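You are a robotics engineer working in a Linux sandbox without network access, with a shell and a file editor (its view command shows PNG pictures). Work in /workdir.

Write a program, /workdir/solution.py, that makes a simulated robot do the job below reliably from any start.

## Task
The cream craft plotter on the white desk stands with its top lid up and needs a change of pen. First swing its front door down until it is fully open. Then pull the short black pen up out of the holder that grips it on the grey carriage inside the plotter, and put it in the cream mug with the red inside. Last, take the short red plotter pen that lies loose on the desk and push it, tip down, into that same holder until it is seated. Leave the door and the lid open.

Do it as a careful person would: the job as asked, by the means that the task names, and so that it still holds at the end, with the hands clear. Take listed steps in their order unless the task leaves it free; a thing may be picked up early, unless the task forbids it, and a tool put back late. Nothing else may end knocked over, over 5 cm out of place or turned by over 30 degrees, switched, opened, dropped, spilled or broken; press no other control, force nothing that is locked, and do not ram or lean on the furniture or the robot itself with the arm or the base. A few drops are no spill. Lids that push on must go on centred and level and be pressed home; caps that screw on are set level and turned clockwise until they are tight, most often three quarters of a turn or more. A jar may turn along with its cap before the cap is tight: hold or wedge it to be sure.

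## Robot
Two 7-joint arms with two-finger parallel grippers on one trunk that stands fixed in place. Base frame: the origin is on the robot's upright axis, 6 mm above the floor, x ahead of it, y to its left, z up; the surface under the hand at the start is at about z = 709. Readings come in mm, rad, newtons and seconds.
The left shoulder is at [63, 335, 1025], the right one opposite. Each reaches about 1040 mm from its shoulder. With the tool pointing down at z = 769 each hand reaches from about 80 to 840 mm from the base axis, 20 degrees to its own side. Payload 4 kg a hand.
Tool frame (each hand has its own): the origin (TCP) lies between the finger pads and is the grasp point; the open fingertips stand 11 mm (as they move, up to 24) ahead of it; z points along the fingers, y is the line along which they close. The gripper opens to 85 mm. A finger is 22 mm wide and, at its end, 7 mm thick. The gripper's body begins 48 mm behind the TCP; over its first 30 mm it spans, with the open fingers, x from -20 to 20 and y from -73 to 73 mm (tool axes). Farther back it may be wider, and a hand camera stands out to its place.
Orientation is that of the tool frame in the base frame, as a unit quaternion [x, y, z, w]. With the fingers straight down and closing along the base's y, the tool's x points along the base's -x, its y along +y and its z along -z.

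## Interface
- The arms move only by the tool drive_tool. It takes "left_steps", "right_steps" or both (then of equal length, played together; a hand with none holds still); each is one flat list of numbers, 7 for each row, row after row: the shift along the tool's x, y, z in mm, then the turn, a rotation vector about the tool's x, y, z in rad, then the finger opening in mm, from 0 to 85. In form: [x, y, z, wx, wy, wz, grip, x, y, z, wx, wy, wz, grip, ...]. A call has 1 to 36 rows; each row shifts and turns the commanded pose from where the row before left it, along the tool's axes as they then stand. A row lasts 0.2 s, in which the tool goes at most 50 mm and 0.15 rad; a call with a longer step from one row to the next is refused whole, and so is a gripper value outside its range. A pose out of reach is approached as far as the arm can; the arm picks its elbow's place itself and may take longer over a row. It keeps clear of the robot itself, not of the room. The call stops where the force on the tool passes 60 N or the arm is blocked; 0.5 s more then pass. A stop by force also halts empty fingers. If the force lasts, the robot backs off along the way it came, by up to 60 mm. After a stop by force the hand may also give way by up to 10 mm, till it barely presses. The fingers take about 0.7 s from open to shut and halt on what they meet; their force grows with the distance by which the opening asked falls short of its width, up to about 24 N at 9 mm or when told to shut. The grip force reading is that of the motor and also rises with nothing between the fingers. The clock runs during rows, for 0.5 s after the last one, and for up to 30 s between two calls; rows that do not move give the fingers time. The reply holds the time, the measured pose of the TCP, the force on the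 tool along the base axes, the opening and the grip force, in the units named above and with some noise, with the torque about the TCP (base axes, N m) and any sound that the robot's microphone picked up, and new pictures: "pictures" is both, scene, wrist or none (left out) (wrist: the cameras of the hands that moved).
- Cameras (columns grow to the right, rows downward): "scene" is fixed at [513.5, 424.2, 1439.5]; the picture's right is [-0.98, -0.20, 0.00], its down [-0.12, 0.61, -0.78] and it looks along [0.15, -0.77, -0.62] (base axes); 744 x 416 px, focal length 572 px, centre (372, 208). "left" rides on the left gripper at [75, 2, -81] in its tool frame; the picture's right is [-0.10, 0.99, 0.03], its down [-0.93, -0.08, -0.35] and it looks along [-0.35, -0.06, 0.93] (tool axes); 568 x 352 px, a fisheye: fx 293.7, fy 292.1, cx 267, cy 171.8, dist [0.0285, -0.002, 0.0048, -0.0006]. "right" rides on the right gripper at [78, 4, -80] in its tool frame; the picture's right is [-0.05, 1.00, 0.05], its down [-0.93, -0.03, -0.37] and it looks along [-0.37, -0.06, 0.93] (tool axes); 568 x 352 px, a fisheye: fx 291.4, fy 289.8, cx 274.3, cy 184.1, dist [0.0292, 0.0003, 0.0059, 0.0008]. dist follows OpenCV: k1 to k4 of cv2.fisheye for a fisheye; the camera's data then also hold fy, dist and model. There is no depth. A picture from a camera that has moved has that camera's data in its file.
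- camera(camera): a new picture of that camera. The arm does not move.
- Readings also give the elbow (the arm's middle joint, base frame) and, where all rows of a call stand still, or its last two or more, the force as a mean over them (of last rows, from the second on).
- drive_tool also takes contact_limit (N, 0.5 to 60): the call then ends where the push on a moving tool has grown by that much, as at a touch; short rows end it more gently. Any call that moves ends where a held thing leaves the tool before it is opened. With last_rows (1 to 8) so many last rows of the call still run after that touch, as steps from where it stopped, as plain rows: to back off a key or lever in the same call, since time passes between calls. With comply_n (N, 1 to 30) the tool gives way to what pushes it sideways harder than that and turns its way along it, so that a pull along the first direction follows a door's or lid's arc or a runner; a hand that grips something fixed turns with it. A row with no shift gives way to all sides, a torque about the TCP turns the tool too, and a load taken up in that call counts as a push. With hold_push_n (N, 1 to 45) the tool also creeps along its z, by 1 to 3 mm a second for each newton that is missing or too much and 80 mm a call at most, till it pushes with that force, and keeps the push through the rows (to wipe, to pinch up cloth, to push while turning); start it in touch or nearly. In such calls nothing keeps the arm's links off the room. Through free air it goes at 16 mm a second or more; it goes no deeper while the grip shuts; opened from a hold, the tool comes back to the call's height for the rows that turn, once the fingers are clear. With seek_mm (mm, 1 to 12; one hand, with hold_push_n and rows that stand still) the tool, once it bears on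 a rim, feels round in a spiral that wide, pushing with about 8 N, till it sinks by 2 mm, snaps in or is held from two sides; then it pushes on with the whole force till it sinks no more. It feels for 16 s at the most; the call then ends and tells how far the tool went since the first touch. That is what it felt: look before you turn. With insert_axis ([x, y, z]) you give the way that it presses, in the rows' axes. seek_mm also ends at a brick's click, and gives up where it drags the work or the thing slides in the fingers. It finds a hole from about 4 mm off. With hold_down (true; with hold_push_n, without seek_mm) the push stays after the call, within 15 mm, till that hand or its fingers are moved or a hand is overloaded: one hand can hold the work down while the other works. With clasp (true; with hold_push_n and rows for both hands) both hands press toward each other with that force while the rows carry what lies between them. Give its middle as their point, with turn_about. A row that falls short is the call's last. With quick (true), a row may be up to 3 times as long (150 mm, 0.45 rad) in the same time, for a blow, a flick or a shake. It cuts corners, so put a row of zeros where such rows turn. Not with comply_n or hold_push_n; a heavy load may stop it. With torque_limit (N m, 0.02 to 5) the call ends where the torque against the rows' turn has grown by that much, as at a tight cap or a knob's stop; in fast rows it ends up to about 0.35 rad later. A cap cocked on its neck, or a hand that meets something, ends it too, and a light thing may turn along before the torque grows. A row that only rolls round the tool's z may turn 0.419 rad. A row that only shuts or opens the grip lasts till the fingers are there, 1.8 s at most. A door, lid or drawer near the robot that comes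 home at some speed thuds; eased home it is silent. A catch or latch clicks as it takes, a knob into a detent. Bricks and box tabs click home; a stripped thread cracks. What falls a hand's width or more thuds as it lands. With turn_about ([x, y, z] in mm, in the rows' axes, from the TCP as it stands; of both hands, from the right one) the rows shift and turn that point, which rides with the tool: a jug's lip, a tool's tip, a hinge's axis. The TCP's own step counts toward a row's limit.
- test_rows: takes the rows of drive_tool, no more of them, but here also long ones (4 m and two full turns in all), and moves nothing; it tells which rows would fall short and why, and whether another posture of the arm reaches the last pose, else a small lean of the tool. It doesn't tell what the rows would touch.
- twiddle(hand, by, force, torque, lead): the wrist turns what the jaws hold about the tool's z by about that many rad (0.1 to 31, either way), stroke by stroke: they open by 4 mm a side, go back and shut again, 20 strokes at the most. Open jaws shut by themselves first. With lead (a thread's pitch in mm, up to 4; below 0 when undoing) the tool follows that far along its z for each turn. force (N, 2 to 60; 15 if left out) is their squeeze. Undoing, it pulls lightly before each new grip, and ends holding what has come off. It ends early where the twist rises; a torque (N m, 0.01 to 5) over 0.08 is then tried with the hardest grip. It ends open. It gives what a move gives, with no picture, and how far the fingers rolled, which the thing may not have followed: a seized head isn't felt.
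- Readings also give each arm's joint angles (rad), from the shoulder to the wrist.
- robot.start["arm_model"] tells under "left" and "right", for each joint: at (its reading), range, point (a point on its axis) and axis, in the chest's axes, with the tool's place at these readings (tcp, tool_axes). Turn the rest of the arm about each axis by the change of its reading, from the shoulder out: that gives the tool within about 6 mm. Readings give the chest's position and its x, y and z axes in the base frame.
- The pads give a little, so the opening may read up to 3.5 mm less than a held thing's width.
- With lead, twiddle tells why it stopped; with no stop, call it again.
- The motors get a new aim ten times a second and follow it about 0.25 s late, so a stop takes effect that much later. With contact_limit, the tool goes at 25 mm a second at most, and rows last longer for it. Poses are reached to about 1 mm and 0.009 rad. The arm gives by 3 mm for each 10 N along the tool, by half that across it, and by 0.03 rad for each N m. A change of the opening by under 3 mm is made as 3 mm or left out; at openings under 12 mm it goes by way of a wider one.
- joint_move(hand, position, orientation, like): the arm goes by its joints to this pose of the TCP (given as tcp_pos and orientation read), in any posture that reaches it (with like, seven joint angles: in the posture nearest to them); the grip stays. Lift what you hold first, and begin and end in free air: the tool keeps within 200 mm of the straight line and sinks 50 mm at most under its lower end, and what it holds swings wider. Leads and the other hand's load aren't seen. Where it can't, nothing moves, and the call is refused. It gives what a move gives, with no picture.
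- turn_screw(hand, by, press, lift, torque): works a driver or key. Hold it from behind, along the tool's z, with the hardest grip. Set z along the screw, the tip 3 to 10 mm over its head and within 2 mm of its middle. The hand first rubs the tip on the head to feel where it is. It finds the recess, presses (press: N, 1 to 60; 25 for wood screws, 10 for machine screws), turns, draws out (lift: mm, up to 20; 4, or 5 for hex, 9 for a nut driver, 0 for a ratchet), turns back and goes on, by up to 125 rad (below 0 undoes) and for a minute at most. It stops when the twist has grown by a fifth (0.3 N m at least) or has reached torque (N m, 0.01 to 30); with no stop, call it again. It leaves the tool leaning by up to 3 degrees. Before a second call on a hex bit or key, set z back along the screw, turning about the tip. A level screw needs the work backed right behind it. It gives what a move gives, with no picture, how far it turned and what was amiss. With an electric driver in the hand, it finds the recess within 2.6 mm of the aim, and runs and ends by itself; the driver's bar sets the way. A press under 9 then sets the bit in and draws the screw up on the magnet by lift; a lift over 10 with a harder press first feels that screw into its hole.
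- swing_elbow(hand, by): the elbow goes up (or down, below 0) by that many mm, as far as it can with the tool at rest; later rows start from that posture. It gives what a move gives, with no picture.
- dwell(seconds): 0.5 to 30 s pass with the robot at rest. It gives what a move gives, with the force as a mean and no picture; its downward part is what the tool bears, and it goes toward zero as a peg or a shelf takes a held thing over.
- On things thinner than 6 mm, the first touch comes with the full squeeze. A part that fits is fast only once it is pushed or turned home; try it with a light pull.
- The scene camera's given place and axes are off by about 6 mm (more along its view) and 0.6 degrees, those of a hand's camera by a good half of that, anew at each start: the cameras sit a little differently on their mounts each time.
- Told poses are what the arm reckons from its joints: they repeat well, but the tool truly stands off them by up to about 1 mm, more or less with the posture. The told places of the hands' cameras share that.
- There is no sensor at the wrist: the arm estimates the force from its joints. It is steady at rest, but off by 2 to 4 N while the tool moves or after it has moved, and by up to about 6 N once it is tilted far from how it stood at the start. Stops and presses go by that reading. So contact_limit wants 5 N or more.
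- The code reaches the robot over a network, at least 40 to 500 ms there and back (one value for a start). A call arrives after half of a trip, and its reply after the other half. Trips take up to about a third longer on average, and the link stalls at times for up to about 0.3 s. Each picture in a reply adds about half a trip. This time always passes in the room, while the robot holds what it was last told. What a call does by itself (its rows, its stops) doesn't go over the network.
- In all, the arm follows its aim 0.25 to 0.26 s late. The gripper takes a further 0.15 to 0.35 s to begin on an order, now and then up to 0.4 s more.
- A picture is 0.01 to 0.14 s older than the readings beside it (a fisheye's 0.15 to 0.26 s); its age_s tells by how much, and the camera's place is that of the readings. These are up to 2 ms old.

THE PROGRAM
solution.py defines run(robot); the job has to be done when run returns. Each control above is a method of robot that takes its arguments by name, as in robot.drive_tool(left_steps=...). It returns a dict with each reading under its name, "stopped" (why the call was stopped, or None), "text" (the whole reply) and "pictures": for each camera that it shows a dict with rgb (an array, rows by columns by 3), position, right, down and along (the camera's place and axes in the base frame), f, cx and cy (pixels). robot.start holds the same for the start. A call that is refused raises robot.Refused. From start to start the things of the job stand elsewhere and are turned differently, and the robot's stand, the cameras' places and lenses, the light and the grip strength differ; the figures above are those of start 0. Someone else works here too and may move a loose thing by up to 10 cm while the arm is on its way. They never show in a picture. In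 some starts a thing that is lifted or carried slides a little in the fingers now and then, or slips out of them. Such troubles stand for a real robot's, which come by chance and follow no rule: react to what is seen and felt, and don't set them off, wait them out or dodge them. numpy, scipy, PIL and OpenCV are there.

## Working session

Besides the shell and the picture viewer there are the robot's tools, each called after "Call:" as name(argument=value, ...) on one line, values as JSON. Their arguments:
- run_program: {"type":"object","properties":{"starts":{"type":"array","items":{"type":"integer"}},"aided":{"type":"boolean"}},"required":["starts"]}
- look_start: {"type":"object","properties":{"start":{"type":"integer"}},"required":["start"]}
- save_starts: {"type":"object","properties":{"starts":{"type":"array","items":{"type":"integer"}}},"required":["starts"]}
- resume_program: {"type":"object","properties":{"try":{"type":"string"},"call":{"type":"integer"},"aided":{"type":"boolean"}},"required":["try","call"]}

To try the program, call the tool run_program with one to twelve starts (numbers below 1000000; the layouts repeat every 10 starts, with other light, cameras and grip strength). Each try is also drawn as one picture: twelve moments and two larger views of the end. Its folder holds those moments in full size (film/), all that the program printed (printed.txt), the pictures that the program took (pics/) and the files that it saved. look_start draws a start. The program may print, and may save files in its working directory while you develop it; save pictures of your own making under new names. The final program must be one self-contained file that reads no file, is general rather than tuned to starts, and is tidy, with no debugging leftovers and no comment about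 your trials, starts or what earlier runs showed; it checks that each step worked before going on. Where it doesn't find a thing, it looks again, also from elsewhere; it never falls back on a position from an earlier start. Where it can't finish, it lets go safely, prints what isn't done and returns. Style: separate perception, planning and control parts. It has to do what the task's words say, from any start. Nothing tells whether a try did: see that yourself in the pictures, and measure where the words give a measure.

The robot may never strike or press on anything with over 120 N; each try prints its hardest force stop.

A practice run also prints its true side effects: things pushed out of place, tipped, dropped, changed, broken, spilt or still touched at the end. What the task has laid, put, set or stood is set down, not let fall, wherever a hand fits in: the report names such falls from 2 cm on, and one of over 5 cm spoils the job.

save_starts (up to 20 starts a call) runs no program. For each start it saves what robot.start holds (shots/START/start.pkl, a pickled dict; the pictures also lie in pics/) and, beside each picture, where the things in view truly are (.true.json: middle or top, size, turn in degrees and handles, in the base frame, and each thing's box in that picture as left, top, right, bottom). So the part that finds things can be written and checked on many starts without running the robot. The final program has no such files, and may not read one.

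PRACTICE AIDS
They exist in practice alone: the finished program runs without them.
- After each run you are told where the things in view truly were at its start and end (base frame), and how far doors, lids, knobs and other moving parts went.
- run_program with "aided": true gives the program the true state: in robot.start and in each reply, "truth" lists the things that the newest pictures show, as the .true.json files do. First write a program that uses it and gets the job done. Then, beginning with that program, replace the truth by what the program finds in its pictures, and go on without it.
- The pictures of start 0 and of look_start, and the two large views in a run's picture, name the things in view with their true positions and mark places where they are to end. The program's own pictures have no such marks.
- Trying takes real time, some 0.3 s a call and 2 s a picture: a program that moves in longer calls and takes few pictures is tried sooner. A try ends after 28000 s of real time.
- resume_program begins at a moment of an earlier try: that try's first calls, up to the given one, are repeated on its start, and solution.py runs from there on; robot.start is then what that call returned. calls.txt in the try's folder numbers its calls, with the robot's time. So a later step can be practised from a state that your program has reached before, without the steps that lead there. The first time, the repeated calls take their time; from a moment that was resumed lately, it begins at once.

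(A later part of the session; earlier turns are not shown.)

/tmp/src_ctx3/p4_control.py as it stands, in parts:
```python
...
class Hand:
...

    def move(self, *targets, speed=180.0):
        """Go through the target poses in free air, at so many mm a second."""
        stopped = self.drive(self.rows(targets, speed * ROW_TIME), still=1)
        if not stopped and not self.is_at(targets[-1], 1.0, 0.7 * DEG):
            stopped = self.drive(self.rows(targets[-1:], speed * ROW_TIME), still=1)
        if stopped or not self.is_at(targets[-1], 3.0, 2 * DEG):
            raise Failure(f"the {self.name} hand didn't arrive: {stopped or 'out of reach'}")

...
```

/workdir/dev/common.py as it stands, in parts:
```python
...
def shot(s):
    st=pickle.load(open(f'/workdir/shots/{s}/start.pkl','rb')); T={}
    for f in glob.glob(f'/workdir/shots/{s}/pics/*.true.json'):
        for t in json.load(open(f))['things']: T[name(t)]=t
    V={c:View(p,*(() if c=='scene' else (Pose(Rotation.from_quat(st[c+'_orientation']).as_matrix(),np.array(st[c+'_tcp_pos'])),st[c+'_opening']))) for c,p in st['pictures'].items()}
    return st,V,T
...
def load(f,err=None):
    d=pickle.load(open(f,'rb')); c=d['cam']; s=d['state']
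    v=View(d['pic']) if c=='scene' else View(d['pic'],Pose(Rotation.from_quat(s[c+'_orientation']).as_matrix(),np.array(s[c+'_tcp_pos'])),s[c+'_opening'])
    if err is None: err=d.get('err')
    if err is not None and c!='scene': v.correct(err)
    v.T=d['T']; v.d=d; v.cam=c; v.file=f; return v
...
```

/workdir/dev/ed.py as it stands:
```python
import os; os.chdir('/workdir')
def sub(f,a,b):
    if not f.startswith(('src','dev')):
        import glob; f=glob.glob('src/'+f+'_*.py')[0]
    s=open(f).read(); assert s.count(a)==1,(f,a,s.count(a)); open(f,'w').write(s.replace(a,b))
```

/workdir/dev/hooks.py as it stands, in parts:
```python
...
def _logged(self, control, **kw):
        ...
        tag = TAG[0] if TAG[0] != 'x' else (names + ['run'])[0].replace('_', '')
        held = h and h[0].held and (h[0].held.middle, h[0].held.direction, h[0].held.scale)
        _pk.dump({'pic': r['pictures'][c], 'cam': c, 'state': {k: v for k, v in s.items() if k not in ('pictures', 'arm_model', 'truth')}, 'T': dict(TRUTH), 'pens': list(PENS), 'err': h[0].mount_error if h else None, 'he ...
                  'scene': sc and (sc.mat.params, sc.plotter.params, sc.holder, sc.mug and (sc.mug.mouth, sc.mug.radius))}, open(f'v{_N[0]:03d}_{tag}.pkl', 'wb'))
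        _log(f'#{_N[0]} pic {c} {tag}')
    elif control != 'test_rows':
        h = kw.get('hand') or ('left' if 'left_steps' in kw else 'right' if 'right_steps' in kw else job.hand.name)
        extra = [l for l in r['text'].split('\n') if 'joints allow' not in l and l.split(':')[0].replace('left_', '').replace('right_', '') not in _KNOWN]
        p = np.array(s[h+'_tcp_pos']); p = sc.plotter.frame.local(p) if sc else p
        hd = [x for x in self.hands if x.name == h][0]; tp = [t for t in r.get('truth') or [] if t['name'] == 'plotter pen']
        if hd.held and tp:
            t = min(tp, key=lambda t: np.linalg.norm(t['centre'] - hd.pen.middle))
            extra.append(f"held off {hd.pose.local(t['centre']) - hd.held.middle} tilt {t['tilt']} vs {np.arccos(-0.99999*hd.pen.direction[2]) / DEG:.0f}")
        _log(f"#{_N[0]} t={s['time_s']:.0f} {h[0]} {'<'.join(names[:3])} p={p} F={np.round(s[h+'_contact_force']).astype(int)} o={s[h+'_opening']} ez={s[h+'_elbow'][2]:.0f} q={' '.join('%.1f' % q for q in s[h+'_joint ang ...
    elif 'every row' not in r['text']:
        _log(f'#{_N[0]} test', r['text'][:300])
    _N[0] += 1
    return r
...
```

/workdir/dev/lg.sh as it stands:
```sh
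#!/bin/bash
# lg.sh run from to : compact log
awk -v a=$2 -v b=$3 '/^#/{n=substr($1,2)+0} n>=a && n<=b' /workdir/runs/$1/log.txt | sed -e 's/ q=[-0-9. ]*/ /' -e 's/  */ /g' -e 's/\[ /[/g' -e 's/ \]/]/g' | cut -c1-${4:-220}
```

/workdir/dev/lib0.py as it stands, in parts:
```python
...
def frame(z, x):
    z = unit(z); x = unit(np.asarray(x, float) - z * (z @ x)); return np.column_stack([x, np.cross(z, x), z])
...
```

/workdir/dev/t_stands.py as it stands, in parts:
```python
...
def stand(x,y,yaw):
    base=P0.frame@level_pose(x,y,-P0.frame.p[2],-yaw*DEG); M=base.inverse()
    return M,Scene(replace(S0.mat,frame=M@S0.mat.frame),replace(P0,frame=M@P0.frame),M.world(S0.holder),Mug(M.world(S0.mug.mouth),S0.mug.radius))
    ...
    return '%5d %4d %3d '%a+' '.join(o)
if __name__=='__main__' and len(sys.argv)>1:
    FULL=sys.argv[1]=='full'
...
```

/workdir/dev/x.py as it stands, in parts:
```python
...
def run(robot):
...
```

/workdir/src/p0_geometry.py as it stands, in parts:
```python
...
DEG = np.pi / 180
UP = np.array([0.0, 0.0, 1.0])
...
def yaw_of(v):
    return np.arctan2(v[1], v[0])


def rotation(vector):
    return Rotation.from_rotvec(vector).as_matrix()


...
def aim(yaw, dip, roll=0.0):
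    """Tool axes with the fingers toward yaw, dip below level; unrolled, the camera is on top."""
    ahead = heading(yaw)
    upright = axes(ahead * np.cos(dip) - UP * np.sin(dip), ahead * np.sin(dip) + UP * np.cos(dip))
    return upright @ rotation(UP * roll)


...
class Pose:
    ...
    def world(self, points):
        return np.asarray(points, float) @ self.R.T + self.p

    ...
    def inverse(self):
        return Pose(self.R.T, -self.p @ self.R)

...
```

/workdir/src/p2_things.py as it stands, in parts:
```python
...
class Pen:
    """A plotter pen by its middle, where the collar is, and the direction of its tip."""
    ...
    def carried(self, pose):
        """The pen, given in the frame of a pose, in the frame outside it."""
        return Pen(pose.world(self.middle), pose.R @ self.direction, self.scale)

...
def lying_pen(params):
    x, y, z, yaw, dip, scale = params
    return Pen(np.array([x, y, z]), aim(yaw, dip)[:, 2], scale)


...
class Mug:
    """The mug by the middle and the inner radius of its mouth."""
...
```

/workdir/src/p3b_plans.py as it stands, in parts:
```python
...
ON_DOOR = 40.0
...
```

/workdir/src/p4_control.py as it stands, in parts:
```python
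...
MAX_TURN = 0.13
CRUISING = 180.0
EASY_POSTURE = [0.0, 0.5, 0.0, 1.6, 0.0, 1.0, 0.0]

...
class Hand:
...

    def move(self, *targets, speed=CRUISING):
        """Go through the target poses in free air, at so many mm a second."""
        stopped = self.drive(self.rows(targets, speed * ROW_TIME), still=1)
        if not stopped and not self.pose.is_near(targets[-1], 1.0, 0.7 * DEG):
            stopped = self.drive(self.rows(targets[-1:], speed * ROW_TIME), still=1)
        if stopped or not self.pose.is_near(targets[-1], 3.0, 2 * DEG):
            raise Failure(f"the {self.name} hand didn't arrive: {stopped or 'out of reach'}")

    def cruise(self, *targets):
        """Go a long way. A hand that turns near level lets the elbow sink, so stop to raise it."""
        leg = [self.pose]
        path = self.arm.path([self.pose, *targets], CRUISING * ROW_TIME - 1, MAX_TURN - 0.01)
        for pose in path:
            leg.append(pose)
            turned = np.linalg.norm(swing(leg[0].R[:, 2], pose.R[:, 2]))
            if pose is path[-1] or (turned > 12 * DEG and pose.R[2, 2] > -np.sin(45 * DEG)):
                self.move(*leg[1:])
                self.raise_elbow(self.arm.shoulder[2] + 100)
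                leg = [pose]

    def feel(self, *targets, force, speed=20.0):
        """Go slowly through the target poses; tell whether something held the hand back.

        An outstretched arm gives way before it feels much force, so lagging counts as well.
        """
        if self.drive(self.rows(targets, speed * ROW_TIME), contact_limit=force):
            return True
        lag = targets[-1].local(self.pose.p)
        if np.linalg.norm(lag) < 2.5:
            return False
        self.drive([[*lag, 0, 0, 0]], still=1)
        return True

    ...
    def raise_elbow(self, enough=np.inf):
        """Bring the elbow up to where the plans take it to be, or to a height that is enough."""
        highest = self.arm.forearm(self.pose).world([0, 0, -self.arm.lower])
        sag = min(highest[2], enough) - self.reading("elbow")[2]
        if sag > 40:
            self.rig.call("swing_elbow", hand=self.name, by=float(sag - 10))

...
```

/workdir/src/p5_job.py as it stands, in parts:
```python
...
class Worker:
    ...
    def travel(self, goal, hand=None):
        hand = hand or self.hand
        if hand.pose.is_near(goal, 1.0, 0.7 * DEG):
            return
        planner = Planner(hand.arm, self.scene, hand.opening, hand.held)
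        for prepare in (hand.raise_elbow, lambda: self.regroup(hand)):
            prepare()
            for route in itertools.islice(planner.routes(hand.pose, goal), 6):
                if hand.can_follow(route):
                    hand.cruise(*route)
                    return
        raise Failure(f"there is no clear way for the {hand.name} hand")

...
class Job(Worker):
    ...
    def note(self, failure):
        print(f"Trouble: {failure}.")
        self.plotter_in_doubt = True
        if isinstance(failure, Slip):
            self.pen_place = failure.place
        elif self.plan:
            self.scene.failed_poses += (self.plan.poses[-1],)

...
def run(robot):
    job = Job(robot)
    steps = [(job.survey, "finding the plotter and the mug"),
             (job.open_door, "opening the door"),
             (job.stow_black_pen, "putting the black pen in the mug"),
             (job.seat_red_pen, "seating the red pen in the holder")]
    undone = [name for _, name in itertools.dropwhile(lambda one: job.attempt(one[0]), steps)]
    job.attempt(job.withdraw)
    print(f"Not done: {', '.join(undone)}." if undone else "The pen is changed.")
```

Call:
run_program(starts=[8,18,28,999998,3], aided=true)

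```text
start 8: the program ran to its end; ended at 94 s after 53 calls; force stops 0; side effects: none; picture: runs/024_start8/film.png
truly, at the start (base frame, mm): plotter front door middle [839.0, 161.0, 775.0], turned to 0.0 degrees (shut 0.0, open 88.0); plotter pen middle [915.0, 41.0, 777.0], turned -83.0 degrees; heart mug middle [646.0, -144.0, 757.0], turned 165.0 degrees; plotter pen middle [538.0, -282.0, 716.0], turned 7.0 degrees; pen holder top [915.0, 41.0, 736.0], turned -83.0 degrees; store flyer middle [444.0, -328.0, 709.0], its own corners [[452.0, -247.0, 708.0], [371.0, -363.0, 708.0], [436.0, -409.0, 708.0], [517.0, -293.0, 708.0]], 100% lying open; birthday coupon middle [474.0, -356.0, 711.0], its own corners [[468.0, -294.0, 709.0], [422.0, -389.0, 710.0], [481.0, -418.0, 714.0], [527.0, -323.0, 708.0]], 100% lying open; receipt middle [451.0, -354.0, 709.0], its own corners [[444.0, -299.0, 709.0], [409.0, -391.0, 709.0], [458.0, -410.0, 708.0], [493.0, -318.0, 709.0]], 100% lying open; headphone cord middle [588.0, -323.0, 710.0]; glasses case flap middle [511.0, -467.0, 752.0], turned to -0.0 degrees (shut 0.0, open 140.0); headphones middle [695.0, -315.0, 721.0], turned -87.0 degrees; grid craft mat middle [683.0, 161.0, 709.0], turned -83.0 degrees; glasses case middle [511.0, -458.0, 731.0], turned -90.0 degrees; headphone jack plug middle [615.0, -413.0, 711.0], turned -103.0 degrees; mint box middle [616.0, -462.0, 714.0], turned -51.0 degrees; candle lid middle [700.0, -493.0, 783.0], turned -145.0 degrees
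truly, at the end (base frame, mm): plotter front door middle [791.0, 155.0, 729.0], turned to 88.0 degrees (shut 0.0, open 88.0); plotter pen middle [914.0, 41.0, 777.0], turned -83.0 degrees; heart mug middle [646.0, -144.0, 757.0], turned 165.0 degrees; plotter pen middle [538.0, -282.0, 716.0], turned 7.0 degrees; pen holder top [914.0, 41.0, 736.0], turned -83.0 degrees; plotter lid middle [967.0, 177.0, 897.0], turned to 92.0 degrees (shut 0.0, open 92.0); grid craft mat middle [683.0, 161.0, 709.0], turned -83.0 degrees; weeding pick middle [899.0, 367.0, 827.0], turned -89.0 degrees; vinyl scraper card middle [876.0, 380.0, 813.0], turned -83.0 degrees; craft plotter middle [910.0, 159.0, 772.0], turned -83.0 degrees; plotter power key middle [891.0, -28.0, 837.0], slid to -0.0 (shut 0.0, open 2.0); plotter pen holder middle [914.0, 41.0, 763.0], slid to -0.0 (shut 0.0, open 8.0); plotter slider middle [917.0, 18.0, 779.0], slid to 0.0 (shut -33.0, open 33.0); plotter heart key middle [893.0, -50.0, 837.0], slid to -0.0 (shut 0.0, open 2.0); plotter carriage middle [953.0, 21.0, 782.0], slid to 0.0 (shut 0.0, open 273.0); plotter star key middle [896.0, -71.0, 837.0], slid to -0.0 (shut 0.0, open 2.0)
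truly, parts that move: plotter front door turns from 0 (shut) to 88 (open) degrees: 0 at the start, 0 to 88 on the way, 88 at the end; glasses case flap turns from 0 (shut) to 140 (open) degrees: -0 at the start, -0 to -0 on the way, -0 at the end; plotter lid turns from 0 (shut) to 92 (open) degrees: 92 at the start, 92 to 92 on the way, 92 at the end; plotter power key slides from 0 (shut) to 2 (open) mm: -0 at the start, -0 to -0 on the way, -0 at the end; plotter heart key slides from 0 (shut) to 2 (open) mm: -0 at the start, -0 to -0 on the way, -0 at the end; plotter pen holder slides from 0 (shut) to 8 (open) mm: -0 at the start, -0 to -0 on the way, -0 at the end; plotter slider slides from -33 (shut) to 33 (open) mm: 0 at the start, 0 to 0 on the way, 0 at the end; plotter star key slides from 0 (shut) to 2 (open) mm: -0 at the start, -0 to -0 on the way, -0 at the end
(1, 30, 50, 1)
87.60468724472224

start 18: the program ran to its end; ended at 127 s after 78 calls; force stops 0; side effects: none; picture: runs/024_start18/film.png
truly, at the start (base frame, mm): plotter front door middle [839.0, 161.0, 775.0], turned to 0.0 degrees (shut 0.0, open 88.0); plotter pen middle [915.0, 41.0, 777.0], turned -83.0 degrees; heart mug middle [646.0, -144.0, 757.0], turned 165.0 degrees; plotter pen middle [538.0, -282.0, 716.0], turned 7.0 degrees; pen holder top [915.0, 41.0, 736.0], turned -83.0 degrees; store flyer middle [444.0, -328.0, 709.0], its own corners [[452.0, -247.0, 708.0], [371.0, -363.0, 708.0], [436.0, -409.0, 708.0], [517.0, -293.0, 708.0]], 100% lying open; receipt middle [451.0, -354.0, 709.0], its own corners [[444.0, -299.0, 709.0], [409.0, -391.0, 709.0], [458.0, -410.0, 708.0], [493.0, -318.0, 709.0]], 100% lying open; birthday coupon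 middle [474.0, -356.0, 711.0], its own corners [[468.0, -294.0, 709.0], [422.0, -389.0, 710.0], [481.0, -418.0, 714.0], [527.0, -323.0, 708.0]], 100% lying open; grid craft mat middle [683.0, 161.0, 709.0], turned -83.0 degrees
truly, at the end (base frame, mm): plotter front door middle [793.0, 154.0, 729.0], turned to 88.0 degrees (shut 0.0, open 88.0); plotter pen middle [916.0, 41.0, 777.0], turned -83.0 degrees; heart mug middle [646.0, -144.0, 757.0], turned 165.0 degrees; plotter pen middle [538.0, -282.0, 716.0], turned 7.0 degrees; pen holder top [916.0, 41.0, 736.0], turned -83.0 degrees; plotter lid middle [969.0, 177.0, 897.0], turned to 92.0 degrees (shut 0.0, open 92.0); plotter power key middle [893.0, -28.0, 837.0], slid to -0.0 (shut 0.0, open 2.0); craft plotter middle [912.0, 159.0, 772.0], turned -83.0 degrees; grid craft mat middle [683.0, 161.0, 709.0], turned -83.0 degrees; plotter heart key middle [895.0, -50.0, 837.0], slid to -0.0 (shut 0.0, open 2.0); plotter slider middle [919.0, 18.0, 779.0], slid to 0.0 (shut -33.0, open 33.0); plotter pen holder middle [916.0, 41.0, 763.0], slid to -0.0 (shut 0.0, open 8.0); plotter star key middle [898.0, -71.0, 837.0], slid to -0.0 (shut 0.0, open 2.0); weeding pick middle [900.0, 364.0, 830.0], turned -97.0 degrees; plotter carriage middle [955.0, 21.0, 782.0], slid to 0.0 (shut 0.0, open 273.0); vinyl scraper card middle [880.0, 380.0, 814.0], turned -89.0 degrees
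truly, parts that move: plotter front door turns from 0 (shut) to 88 (open) degrees: 0 at the start, 0 to 88 on the way, 88 at the end; glasses case flap turns from 0 (shut) to 140 (open) degrees: -0 at the start, -0 to -0 on the way, -0 at the end; plotter power key slides from 0 (shut) to 2 (open) mm: -0 at the start, -0 to -0 on the way, -0 at the end; plotter lid turns from 0 (shut) to 92 (open) degrees: 92 at the start, 92 to 92 on the way, 92 at the end; plotter heart key slides from 0 (shut) to 2 (open) mm: -0 at the start, -0 to -0 on the way, -0 at the end; plotter pen holder slides from 0 (shut) to 8 (open) mm: -0 at the start, -0 to -0 on the way, -0 at the end; plotter slider slides from -33 (shut) to 33 (open) mm: 0 at the start, 0 to 0 on the way, 0 at the end; plotter star key slides from 0 (shut) to 2 (open) mm: -0 at the start, -0 to -0 on the way, -0 at the end
(-1, 10, 50, 0)
88.63147156664097

start 28: the program ran to its end; ended at 86 s after 57 calls; force stops 0; side effects: none; picture: runs/024_start28/film.png
truly, at the start (base frame, mm): plotter front door middle [839.0, 161.0, 775.0], turned to 0.0 degrees (shut 0.0, open 88.0); plotter pen middle [915.0, 41.0, 777.0], turned -83.0 degrees; heart mug middle [646.0, -144.0, 757.0], turned 165.0 degrees; plotter pen middle [538.0, -282.0, 716.0], turned 7.0 degrees; pen holder top [915.0, 41.0, 736.0], turned -83.0 degrees; grid craft mat middle [683.0, 161.0, 709.0], turned -83.0 degrees; store flyer middle [444.0, -328.0, 709.0], its own corners [[452.0, -247.0, 708.0], [371.0, -363.0, 708.0], [436.0, -409.0, 708.0], [517.0, -293.0, 708.0]], 100% lying open; birthday coupon middle [474.0, -356.0, 711.0], its own corners [[468.0, -294.0, 709.0], [422.0, -389.0, 710.0], [481.0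, -418.0, 714.0], [527.0, -323.0, 708.0]], 100% lying open; receipt middle [451.0, -354.0, 709.0], its own corners [[444.0, -299.0, 709.0], [409.0, -391.0, 709.0], [458.0, -410.0, 708.0], [493.0, -318.0, 709.0]], 100% lying open; headphone cord middle [588.0, -323.0, 710.0]; glasses case flap middle [511.0, -467.0, 752.0], turned to -0.0 degrees (shut 0.0, open 140.0); headphones middle [695.0, -315.0, 721.0], turned -87.0 degrees; glasses case middle [511.0, -458.0, 731.0], turned -90.0 degrees; headphone jack plug middle [615.0, -413.0, 711.0], turned -103.0 degrees; candle lid middle [700.0, -493.0, 783.0], turned -145.0 degrees; mint box middle [616.0, -462.0, 714.0], turned -51.0 degrees
truly, at the end (base frame, mm): plotter front door middle [792.0, 155.0, 729.0], turned to 88.0 degrees (shut 0.0, open 88.0); plotter pen middle [915.0, 41.0, 777.0], turned -83.0 degrees; heart mug middle [646.0, -144.0, 757.0], turned 165.0 degrees; plotter pen middle [538.0, -282.0, 716.0], turned 7.0 degrees; pen holder top [915.0, 41.0, 736.0], turned -83.0 degrees; plotter lid middle [968.0, 176.0, 897.0], turned to 92.0 degrees (shut 0.0, open 92.0); grid craft mat middle [683.0, 161.0, 709.0], turned -83.0 degrees; weeding pick middle [899.0, 363.0, 830.0], turned -99.0 degrees; vinyl scraper card middle [880.0, 380.0, 814.0], turned -90.0 degrees; craft plotter middle [911.0, 159.0, 772.0], turned -83.0 degrees; plotter power key middle [891.0, -28.0, 837.0], slid to -0.0 (shut 0.0, open 2.0); plotter pen holder middle [915.0, 41.0, 763.0], slid to -0.0 (shut 0.0, open 8.0); plotter slider middle [917.0, 18.0, 779.0], slid to 0.0 (shut -33.0, open 33.0); plotter heart key middle [893.0, -50.0, 837.0], slid to -0.0 (shut 0.0, open 2.0); plotter carriage middle [953.0, 21.0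, 782.0], slid to 0.0 (shut 0.0, open 273.0); plotter star key middle [896.0, -71.0, 837.0], slid to -0.0 (shut 0.0, open 2.0)
truly, parts that move: plotter front door turns from 0 (shut) to 88 (open) degrees: 0 at the start, 0 to 88 on the way, 88 at the end; glasses case flap turns from 0 (shut) to 140 (open) degrees: -0 at the start, -0 to -0 on the way, -0 at the end; tablet cover turns from 0 (shut) to 150 (open) degrees: -0 at the start, -0 to -0 on the way, -0 at the end; plotter power key slides from 0 (shut) to 2 (open) mm: -0 at the start, -0 to -0 on the way, -0 at the end; plotter lid turns from 0 (shut) to 92 (open) degrees: 92 at the start, 92 to 92 on the way, 92 at the end; plotter heart key slides from 0 (shut) to 2 (open) mm: -0 at the start, -0 to -0 on the way, -0 at the end; plotter pen holder slides from 0 (shut) to 8 (open) mm: -0 at the start, -0 to -0 on the way, -0 at the end; plotter slider slides from -33 (shut) to 33 (open) mm: 0 at the start, 0 to 0 on the way, 0 at the end
(1, 0, 42, 0)
88.31655314365877

start 999998: the program ran to its end; ended at 87 s after 56 calls; force stops 0; side effects: none; picture: runs/024_start999998/film.png
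truly, at the start (base frame, mm): plotter front door middle [839.0, 161.0, 775.0], turned to 0.0 degrees (shut 0.0, open 88.0); plotter pen middle [915.0, 41.0, 777.0], turned -83.0 degrees; heart mug middle [646.0, -144.0, 757.0], turned 165.0 degrees; plotter pen middle [538.0, -282.0, 716.0], turned 7.0 degrees; pen holder top [915.0, 41.0, 736.0], turned -83.0 degrees; store flyer middle [444.0, -328.0, 709.0], its own corners [[452.0, -247.0, 708.0], [371.0, -363.0, 708.0], [436.0, -409.0, 708.0], [517.0, -293.0, 708.0]], 100% lying open
truly, at the end (base frame, mm): plotter front door middle [791.0, 155.0, 729.0], turned to 88.0 degrees (shut 0.0, open 88.0); plotter pen middle [914.0, 41.0, 777.0], turned -83.0 degrees; heart mug middle [646.0, -144.0, 757.0], turned 165.0 degrees; plotter pen middle [538.0, -282.0, 716.0], turned 7.0 degrees; pen holder top [914.0, 41.0, 736.0], turned -83.0 degrees; grid craft mat middle [683.0, 161.0, 709.0], turned -83.0 degrees; plotter lid middle [968.0, 177.0, 897.0], turned to 92.0 degrees (shut 0.0, open 92.0); craft plotter middle [910.0, 159.0, 772.0], turned -83.0 degrees; weeding pick middle [898.0, 363.0, 830.0], turned -98.0 degrees; vinyl scraper card middle [879.0, 380.0, 814.0], turned -90.0 degrees; plotter power key middle [891.0, -28.0, 837.0], slid to -0.0 (shut 0.0, open 2.0); plotter pen holder middle [914.0, 41.0, 763.0], slid to -0.0 (shut 0.0, open 8.0); plotter slider middle [917.0, 18.0, 779.0], slid to 0.0 (shut -33.0, open 33.0); plotter heart key middle [893.0, -50.0, 837.0], slid to -0.0 (shut 0.0, open 2.0); plotter star key middle [896.0, -71.0, 837.0], slid to -0.0 (shut 0.0, open 2.0); plotter carriage middle [953.0, 21.0, 782.0], slid to 0.0 (shut 0.0, open 273.0)
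truly, parts that move: plotter front door turns from 0 (shut) to 88 (open) degrees: 0 at the start, 0 to 88 on the way, 88 at the end; glasses case flap turns from 0 (shut) to 140 (open) degrees: -0 at the start, -0 to -0 on the way, -0 at the end; plotter power key slides from 0 (shut) to 2 (open) mm: -0 at the start, -0 to -0 on the way, -0 at the end; plotter heart key slides from 0 (shut) to 2 (open) mm: -0 at the start, -0 to -0 on the way, -0 at the end; plotter lid turns from 0 (shut) to 92 (open) degrees: 92 at the start, 92 to 92 on the way, 92 at the end; plotter pen holder slides from 0 (shut) to 8 (open) mm: -0 at the start, -0 to -0 on the way, -0 at the end; plotter slider slides from -33 (shut) to 33 (open) mm: 0 at the start, 0 to 0 on the way, 0 at the end; plotter star key slides from 0 (shut) to 2 (open) mm: -0 at the start, -0 to -0 on the way, -0 at the end
(1, 40, 60, 1)
87.63908345507849

start 3: the program ran to its end; ended at 115 s after 80 calls; force stops 0; side effects: none; picture: runs/024_start3/film.png
truly, at the start (base frame, mm): plotter front door middle [796.0, 108.0, 790.0], turned to 0.0 degrees (shut 0.0, open 88.0); plotter pen middle [863.0, -20.0, 792.0], turned -88.0 degrees; heart mug middle [635.0, -191.0, 768.0], turned -132.0 degrees; plotter pen middle [445.0, -248.0, 730.0], turned 8.0 degrees; pen holder top [863.0, -20.0, 751.0], turned -88.0 degrees; headphone cord middle [501.0, -364.0, 724.0]; headphones middle [614.0, -362.0, 735.0], turned -92.0 degrees; store flyer middle [354.0, -357.0, 722.0], its own corners [[369.0, -276.0, 722.0], [277.0, -387.0, 722.0], [340.0, -439.0, 722.0], [431.0, -327.0, 722.0]], 100% lying open; birthday coupon middle [382.0, -386.0, 723.0], its own corners [[381.0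, -322.0, 722.0], [326.0, -415.0, 723.0], [384.0, -449.0, 722.0], [439.0, -356.0, 722.0]], 100% lying open; receipt middle [359.0, -385.0, 723.0], its own corners [[357.0, -328.0, 723.0], [313.0, -419.0, 722.0], [362.0, -442.0, 722.0], [405.0, -351.0, 722.0]], 100% lying open; headphone jack plug middle [521.0, -458.0, 725.0], turned -108.0 degrees; glasses case flap middle [411.0, -500.0, 761.0], turned to -0.0 degrees (shut 0.0, open 140.0); candle lid middle [602.0, -545.0, 799.0], turned -150.0 degrees; glasses case middle [412.0, -493.0, 742.0], turned -94.0 degrees; mint box middle [518.0, -508.0, 728.0], turned -56.0 degrees; sea postcard middle [692.0, -404.0, 722.0], turned -80.0 degrees
truly, at the end (base frame, mm): plotter front door middle [747.0, 106.0, 743.0], turned to 88.0 degrees (shut 0.0, open 88.0); plotter pen middle [863.0, -20.0, 792.0], turned -88.0 degrees; heart mug middle [635.0, -191.0, 768.0], turned -132.0 degrees; plotter pen middle [445.0, -248.0, 730.0], turned 8.0 degrees; pen holder top [863.0, -20.0, 751.0], turned -88.0 degrees; grid craft mat middle [637.0, 120.0, 723.0], turned -87.0 degrees; plotter lid middle [928.0, 114.0, 915.0], turned to 92.0 degrees (shut 0.0, open 92.0); weeding pick middle [873.0, 309.0, 846.0], turned -103.0 degrees; vinyl scraper card middle [855.0, 328.0, 830.0], turned -94.0 degrees; craft plotter middle [868.0, 100.0, 787.0], turned -88.0 degrees; plotter power key middle [833.0, -88.0, 853.0], slid to -0.0 (shut 0.0, open 2.0); plotter pen holder middle [863.0, -20.0, 777.0], slid to -0.0 (shut 0.0, open 9.0); plotter slider middle [864.0, -43.0, 794.0], slid to 0.0 (shut -34.0, open 34.0); plotter heart key middle [834.0, -111.0, 853.0], slid to -0.0 (shut 0.0, open 2.0); plotter carriage middle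 [900.0, -43.0, 797.0], slid to 0.0 (shut 0.0, open 279.0); plotter star key middle [835.0, -133.0, 853.0], slid to -0.0 (shut 0.0, open 2.0)
truly, parts that move: plotter front door turns from 0 (shut) to 88 (open) degrees: 0 at the start, 0 to 88 on the way, 88 at the end; glasses case flap turns from 0 (shut) to 140 (open) degrees: -0 at the start, -0 to -0 on the way, -0 at the end; plotter power key slides from 0 (shut) to 2 (open) mm: -0 at the start, -0 to -0 on the way, -0 at the end; plotter lid turns from 0 (shut) to 92 (open) degrees: 92 at the start, 92 to 92 on the way, 92 at the end; plotter heart key slides from 0 (shut) to 2 (open) mm: -0 at the start, -0 to -0 on the way, -0 at the end; plotter pen holder slides from 0 (shut) to 9 (open) mm: -0 at the start, -0 to -0 on the way, -0 at the end; plotter slider slides from -34 (shut) to 34 (open) mm: 0 at the start, 0 to 0 on the way, 0 at the end; plotter star key slides from 0 (shut) to 2 (open) mm: -0 at the start, -0 to -0 on the way, -0 at the end
sweep
88.05980464916696
```

```bash
cd /workdir; for r in runs/024*; do echo $r $(grep -o "door [-0-9.]* \[" $r/log.txt) prys $(grep -c "move<pry" $r/log.txt); done; bash dev/lg.sh 024_start3 55 72 170 | grep -v "pic\|set_jaws"; awk '/^#/{n=substr($1,2)+0} (n>=130 && n<=150)' runs/023_start37/log.txt | grep -v "press<\|find_\|pic\|red_ext" | sed -e 's/  */ /g' -e 's/F=\[[^]]*\]//' -e 's/ tilt.*//' | cut -c1-190
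```

```text
runs/024_start18 door 0.0 [ door 88.6 [ prys 4
runs/024_start28 door -0.5 [ door 88.3 [ prys 4
runs/024_start3 door -0.1 [ door 9.2 [ door 88.1 [ prys 3
runs/024_start8 door -0.2 [ door 87.6 [ prys 2
runs/024_start999998 door -0.1 [ door 87.6 [ prys 2
#57 t=79 l move<cruise<travel p=[-123.2 41.1 228.6] F=[2 -2 -1] o=85.2 ez=1386 
#58 t=80 l move<cruise<travel p=[-123.2 43.2 228.8] F=[1 -3 1] o=85.2 ez=1387 
#59 t=81 l move<cruise<travel p=[-119.4 56.1 242.1] F=[2 -2 -1] o=85.2 ez=1396 
 find_plotter [794.6 106.5 722.8] yaw 2.5 scale [100.7 100.8 101.2] door 9.2 [0.98] 1.8s
#63 t=87 l move<cruise<travel p=[-42.2 21.5 211.7] F=[1 0 1] o=0.0 ez=1348 
#64 t=88 l move<cruise<travel p=[10.2 0.1 189.7] F=[1 -1 0] o=0.0 ez=1280 
#65 t=89 l move<cruise<travel p=[10.1 0.3 191.6] F=[1 -1 0] o=0.0 ez=1283 
 MOVED plotter front door [788.0, 108.0, 789.0] [747.0, 106.0, 743.0]
#66 t=97 l feel<lower_door<open_door p=[-48.6 -0. 109.8] F=[0 -2 0] o=0.0 ez=1275 
#67 t=102 l feel<lower_door<open_door p=[-83.7 0.7 49.9] F=[1 0 6] o=0.0 ez=1255 
#68 t=103 l feel<lower_door<open_door p=[-83.6 1.5 50.3] F=[2 -2 1] o=0.0 ez=1256 
#69 t=105 l move<lower_door<open_door p=[-83.2 0.4 120.3] F=[0 -2 0] o=0.0 ez=1296 
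#70 t=106 l move<lower_door<open_door p=[-83.1 1.7 119.9] F=[0 -2 1] o=0.0 ez=1296 
 MOVED birthday coupon [434.0, -325.0, 706.0] [441.0, -326.0, 706.0]
#141 t=196 r move<cruise<travel p=[-175.6 -259.7 190. ]  o=10.2 ez=1328 q=1.1 0.8 0.7 1.9 -0.0 -0.1 -1.4 !! held off [-0.8 -0.2 3. ]
#142 t=198 r move<cruise<travel p=[-125.2 -211.7 178.6]  o=10.2 ez=1209 q=1.3 1.1 1.0 1.8 -0.2 -0.2 -1.4 !! held off [-1.3 0.3 2.3]
#143 t=199 r move<cruise<travel p=[ -74.7 -161.1 168.8]  o=10.2 ez=1049 q=1.4 1.5 1.3 1.6 -0.3 -0.1 -1.4 !! held off [-1.1 0.4 2.7]
#144 t=202 r raise_elbow<cruise<travel p=[ -75. -161.7 168.5]  o=10.2 ez=1110 q=1.3 1.4 1.0 1.6 -1.0 -0.3 -0.5 !! held off [-0.9 -0.4 2.8]
#145 t=204 r move<cruise<travel p=[ -23.7 -111.9 158. ]  o=10.2 ez=812 q=1.3 2.1 2.1 1.2 -1.1 0.4 -1.1 !! held off [-1.4 0.4 2.7]
#146 t=210 r raise_elbow<cruise<travel p=[ -23.9 -112.3 158.9]  o=9.9 ez=980 q=1.3 1.7 1.2 1.2 1.2 0.4 -2.7 !! right hand out of reach, approached as far as the arm can: row 1 !! held off [-
#147 t=212 r move<insert_red_pen<seat_red_pen p=[ 45.4 -124.6 143. ]  o=9.9 ez=973 q=1.1 1.7 1.2 0.9 1.1 0.5 -2.6 !! held off [-1.4 0.1 2.6]
```

```bash
cd /workdir && cat > /tmp/e.py <<'E'
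exec(open('/workdir/dev/ed.py').read())
s=open('src/p4_control.py').read()
a=s.index('    def cruise'); b=s.index('    def feel')
s=s[:a]+s[b:]
s=s.replace('speed=CRUISING','speed=180.0').replace('CRUISING = 180.0\n','')
open('src/p4_control.py','w').write(s)
sub('p5','hand.cruise(*route)\n','hand.move(*route)\n                    hand.raise_elbow(enough=hand.arm.shoulder[2] + 80)\n')
E
python3 /tmp/e.py
cat > dev/t_fake.py <<'E'
import sys; ARG=sys.argv[1:]; sys.argv=sys.argv[:1]
exec(open('/workdir/dev/t_stands.py').read())
import io,traceback
ST=pickle.load(open('/workdir/runs/023_start37/start.pkl','rb'))
def trial(a):
    rng=np.random.default_rng(abs(hash(a))%2**31); M,W=stand(*a[:3]); P=W.plotter; sc=P.scale[1]; g=globals()
    W.mug=Mug(W.mug.mouth+P.frame.R@[rng.uniform(-20,90),rng.uniform(-30,30),0],W.mug.radius)
    D=[0.]; pens={'black':Pen(W.holder,-UP,sc),'red':Pen(M.world(red0)+P.frame.R@[rng.uniform(-50,10),rng.uniform(-30,30),0],aim(P.yaw+(rng.choice([90,-90])+rng.uniform(-20,20))*DEG,Pen.LYING_DIP)[:,2],sc)}; N={'regr':0,'picks':0}
    class R:
        class Refused(Exception): pass
        start=ST; s=dict(ST); held=None
        def pose(h): return Pose(Rotation.from_quat(R.s[h+'_orientation']).as_matrix(),np.array(R.s[h+'_tcp_pos']))
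        def put(h,p): R.s[h+'_orientation']=Rotation.from_matrix(p.R).as_quat(); R.s[h+'_tcp_pos']=p.p; return dict(R.s,stopped=None)
        def drive_tool(left_steps=None,right_steps=None,contact_limit=None):
            h='left' if left_steps else 'right'; p=R.pose(h)
            for r in np.reshape(left_steps or right_steps,(-1,7)):
                assert np.linalg.norm(r[:3])<=50 and (np.linalg.norm(r[3:6])<=.15 or not r[:5].any())
                p=p@Pose(rotation(r[3:6]),r[:3])
            o=max(r[6],10.4)
            if r[6]==0 and not R.held:
                for k,q in pens.items():
                    if np.linalg.norm(q.middle-p.p)<60: R.held=(h,k,q.carried(p.inverse())); N['picks']+=1
                if not R.held: D[0]=88*DEG
            if R.held and R.held[0]==h:
                pens[R.held[1]]=R.held[2].carried(p)
                if r[6]>0: R.held=None
            if r[6]==ON_DOOR: D[0]=rng.choice([30,88])*DEG
            if 50<r[6]<59: o=68.2*sc; pens['red']=Pen(W.holder,-UP,sc); N['pinch']=1
            R.s[h+'_opening']=o; return R.put(h,p)
        def camera(camera): return dict(R.s)
        def test_rows(**k): return {'text':'ok'}
        def swing_elbow(**k): return {}
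        def joint_move(hand,position,orientation,like): N['regr']+=1; return R.put(hand,Pose(Rotation.from_quat(orientation).as_matrix(),np.array(position)))
    inh=lambda p:np.linalg.norm((p.middle-W.holder)[:2])<5
    inm=lambda p:np.linalg.norm((p.middle-W.mug.mouth)[:2])<45
    def flp(v,ink,c,reach,s):
        p=pens[ink.name]
        if np.linalg.norm(p.middle-c)<reach and not inm(p): return lying_pen([*p.middle[:2],c[2],yaw_of(p.direction),Pen.LYING_DIP,sc])
    g.update(find_mat=lambda v:W.mat,refine_mat=lambda v,m:W.mat,mount_error=lambda v:np.zeros(6),find_plotter=lambda *a,**k:replace(P,door_angle=D[0]),
      find_mug=lambda v,centre,reach,known=None:W.mug if np.linalg.norm(centre-W.mug.mouth)<reach else None,find_holder=lambda *a:W.holder,
      find_holder_pen=lambda v,p,h,ink:pens[ink.name] if inh(pens[ink.name]) else None,mug_stands=lambda *a:True,pen_shade=lambda *a:.1*inm(pens['black']),
      find_lying_pen=flp,red_extent=lambda *a:np.array([-44,20.]),collar_gap=lambda *a:3 if 'pinch' in N else 15)
    out=io.StringIO()
    with contextlib.redirect_stdout(out):
        try: run(R)
        except Exception: print(traceback.format_exc()[-600:])
    L=out.getvalue().replace('Trouble: ','').replace('The pen is changed.','OK').split('\n')[:-1]
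    return '%s r%d p%d%s '%(a[:3],N['regr'],N['picks'],'' if 'pinch' in N else ' NOPINCH')+' '.join('%s%s'%(k[:70],'x%d'%L.count(k) if L.count(k)>1 else '') for k in dict.fromkeys(L))
if __name__=='__main__':
    import multiprocessing as mp
    G=eval(ARG[0]) if ARG else list(itertools.product((-790,-900),(-130,130,400),(-45,-22,0,22,45,68,90)))
    for r in mp.get_context('fork').Pool(2).imap(trial,G): print(r,flush=True)
E
time OMP_NUM_THREADS=1 timeout 570 python3 dev/t_fake.py
```

```text
(-790, -130, -45) r0 p4 OK
(-790, -130, -22) r0 p4 OK
(-790, -130, 0) r0 p3 OK
(-790, -130, 22) r0 p4 OK
(-790, -130, 45) r16 p0 NOPINCH there is no clear way for the left hand.x8 Not done: finding the plotter and the mug, opening the door, putting t
(-790, -130, 68) r13 p4 OK
(-790, -130, 90) r16 p0 NOPINCH there is no clear way for the left hand.x8 Not done: finding the plotter and the mug, opening the door, putting t
(-790, 130, -45) r4 p3 OK
(-790, 130, -22) r0 p3 OK
(-790, 130, 0) r0 p3 OK
(-790, 130, 22) r0 p3 OK
(-790, 130, 45) r0 p4 OK
(-790, 130, 68) r8 p3 OK
(-790, 130, 90) r60 p11 NOPINCH there is no clear way for the left hand.x5 the red pen in the holder wasn't found.x3 Not done: seating the red pen in the holder.
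(-790, 400, -45) r0 p3 OK
(-790, 400, -22) r2 p4 OK
(-790, 400, 0) r0 p4 OK
(-790, 400, 22) r0 p4 OK
(-790, 400, 45) r0 p4 OK
(-790, 400, 68) r0 p4 OK
(-790, 400, 90) r0 p4 OK
(-900, -130, -45) r0 p4 OK
(-900, -130, -22) r0 p3 OK
(-900, -130, 0) r0 p3 OK
(-900, -130, 22) r0 p4 OK
(-900, -130, 45) r1 p3 OK
(-900, -130, 68) r1 p3 OK
(-900, -130, 90) r2 p4 OK
(-900, 130, -45) r0 p3 OK
(-900, 130, -22) r0 p3 OK
(-900, 130, 0) r0 p3 OK
(-900, 130, 22) r0 p4 OK
(-900, 130, 45) r0 p4 OK
(-900, 130, 68) r0 p3 OK
(-900, 130, 90) r3 p3 OK
(-900, 400, -45) r0 p4 OK
(-900, 400, -22) r0 p4 OK
(-900, 400, 0) r0 p4 OK
(-900, 400, 22) r8 p0 NOPINCH no hand has room to reach the holder.x8 Not done: putting the black pen in the mug, seating the red pen in the
(-900, 400, 45) r8 p1 NOPINCH the red pen wasn't found.x8 Not done: seating the red pen in the holder.
(-900, 400, 68) r0 p4 OK
(-900, 400, 90) r0 p4 OK
real	4m0.606s
user	7m51.670s
sys	0m0.847s
```

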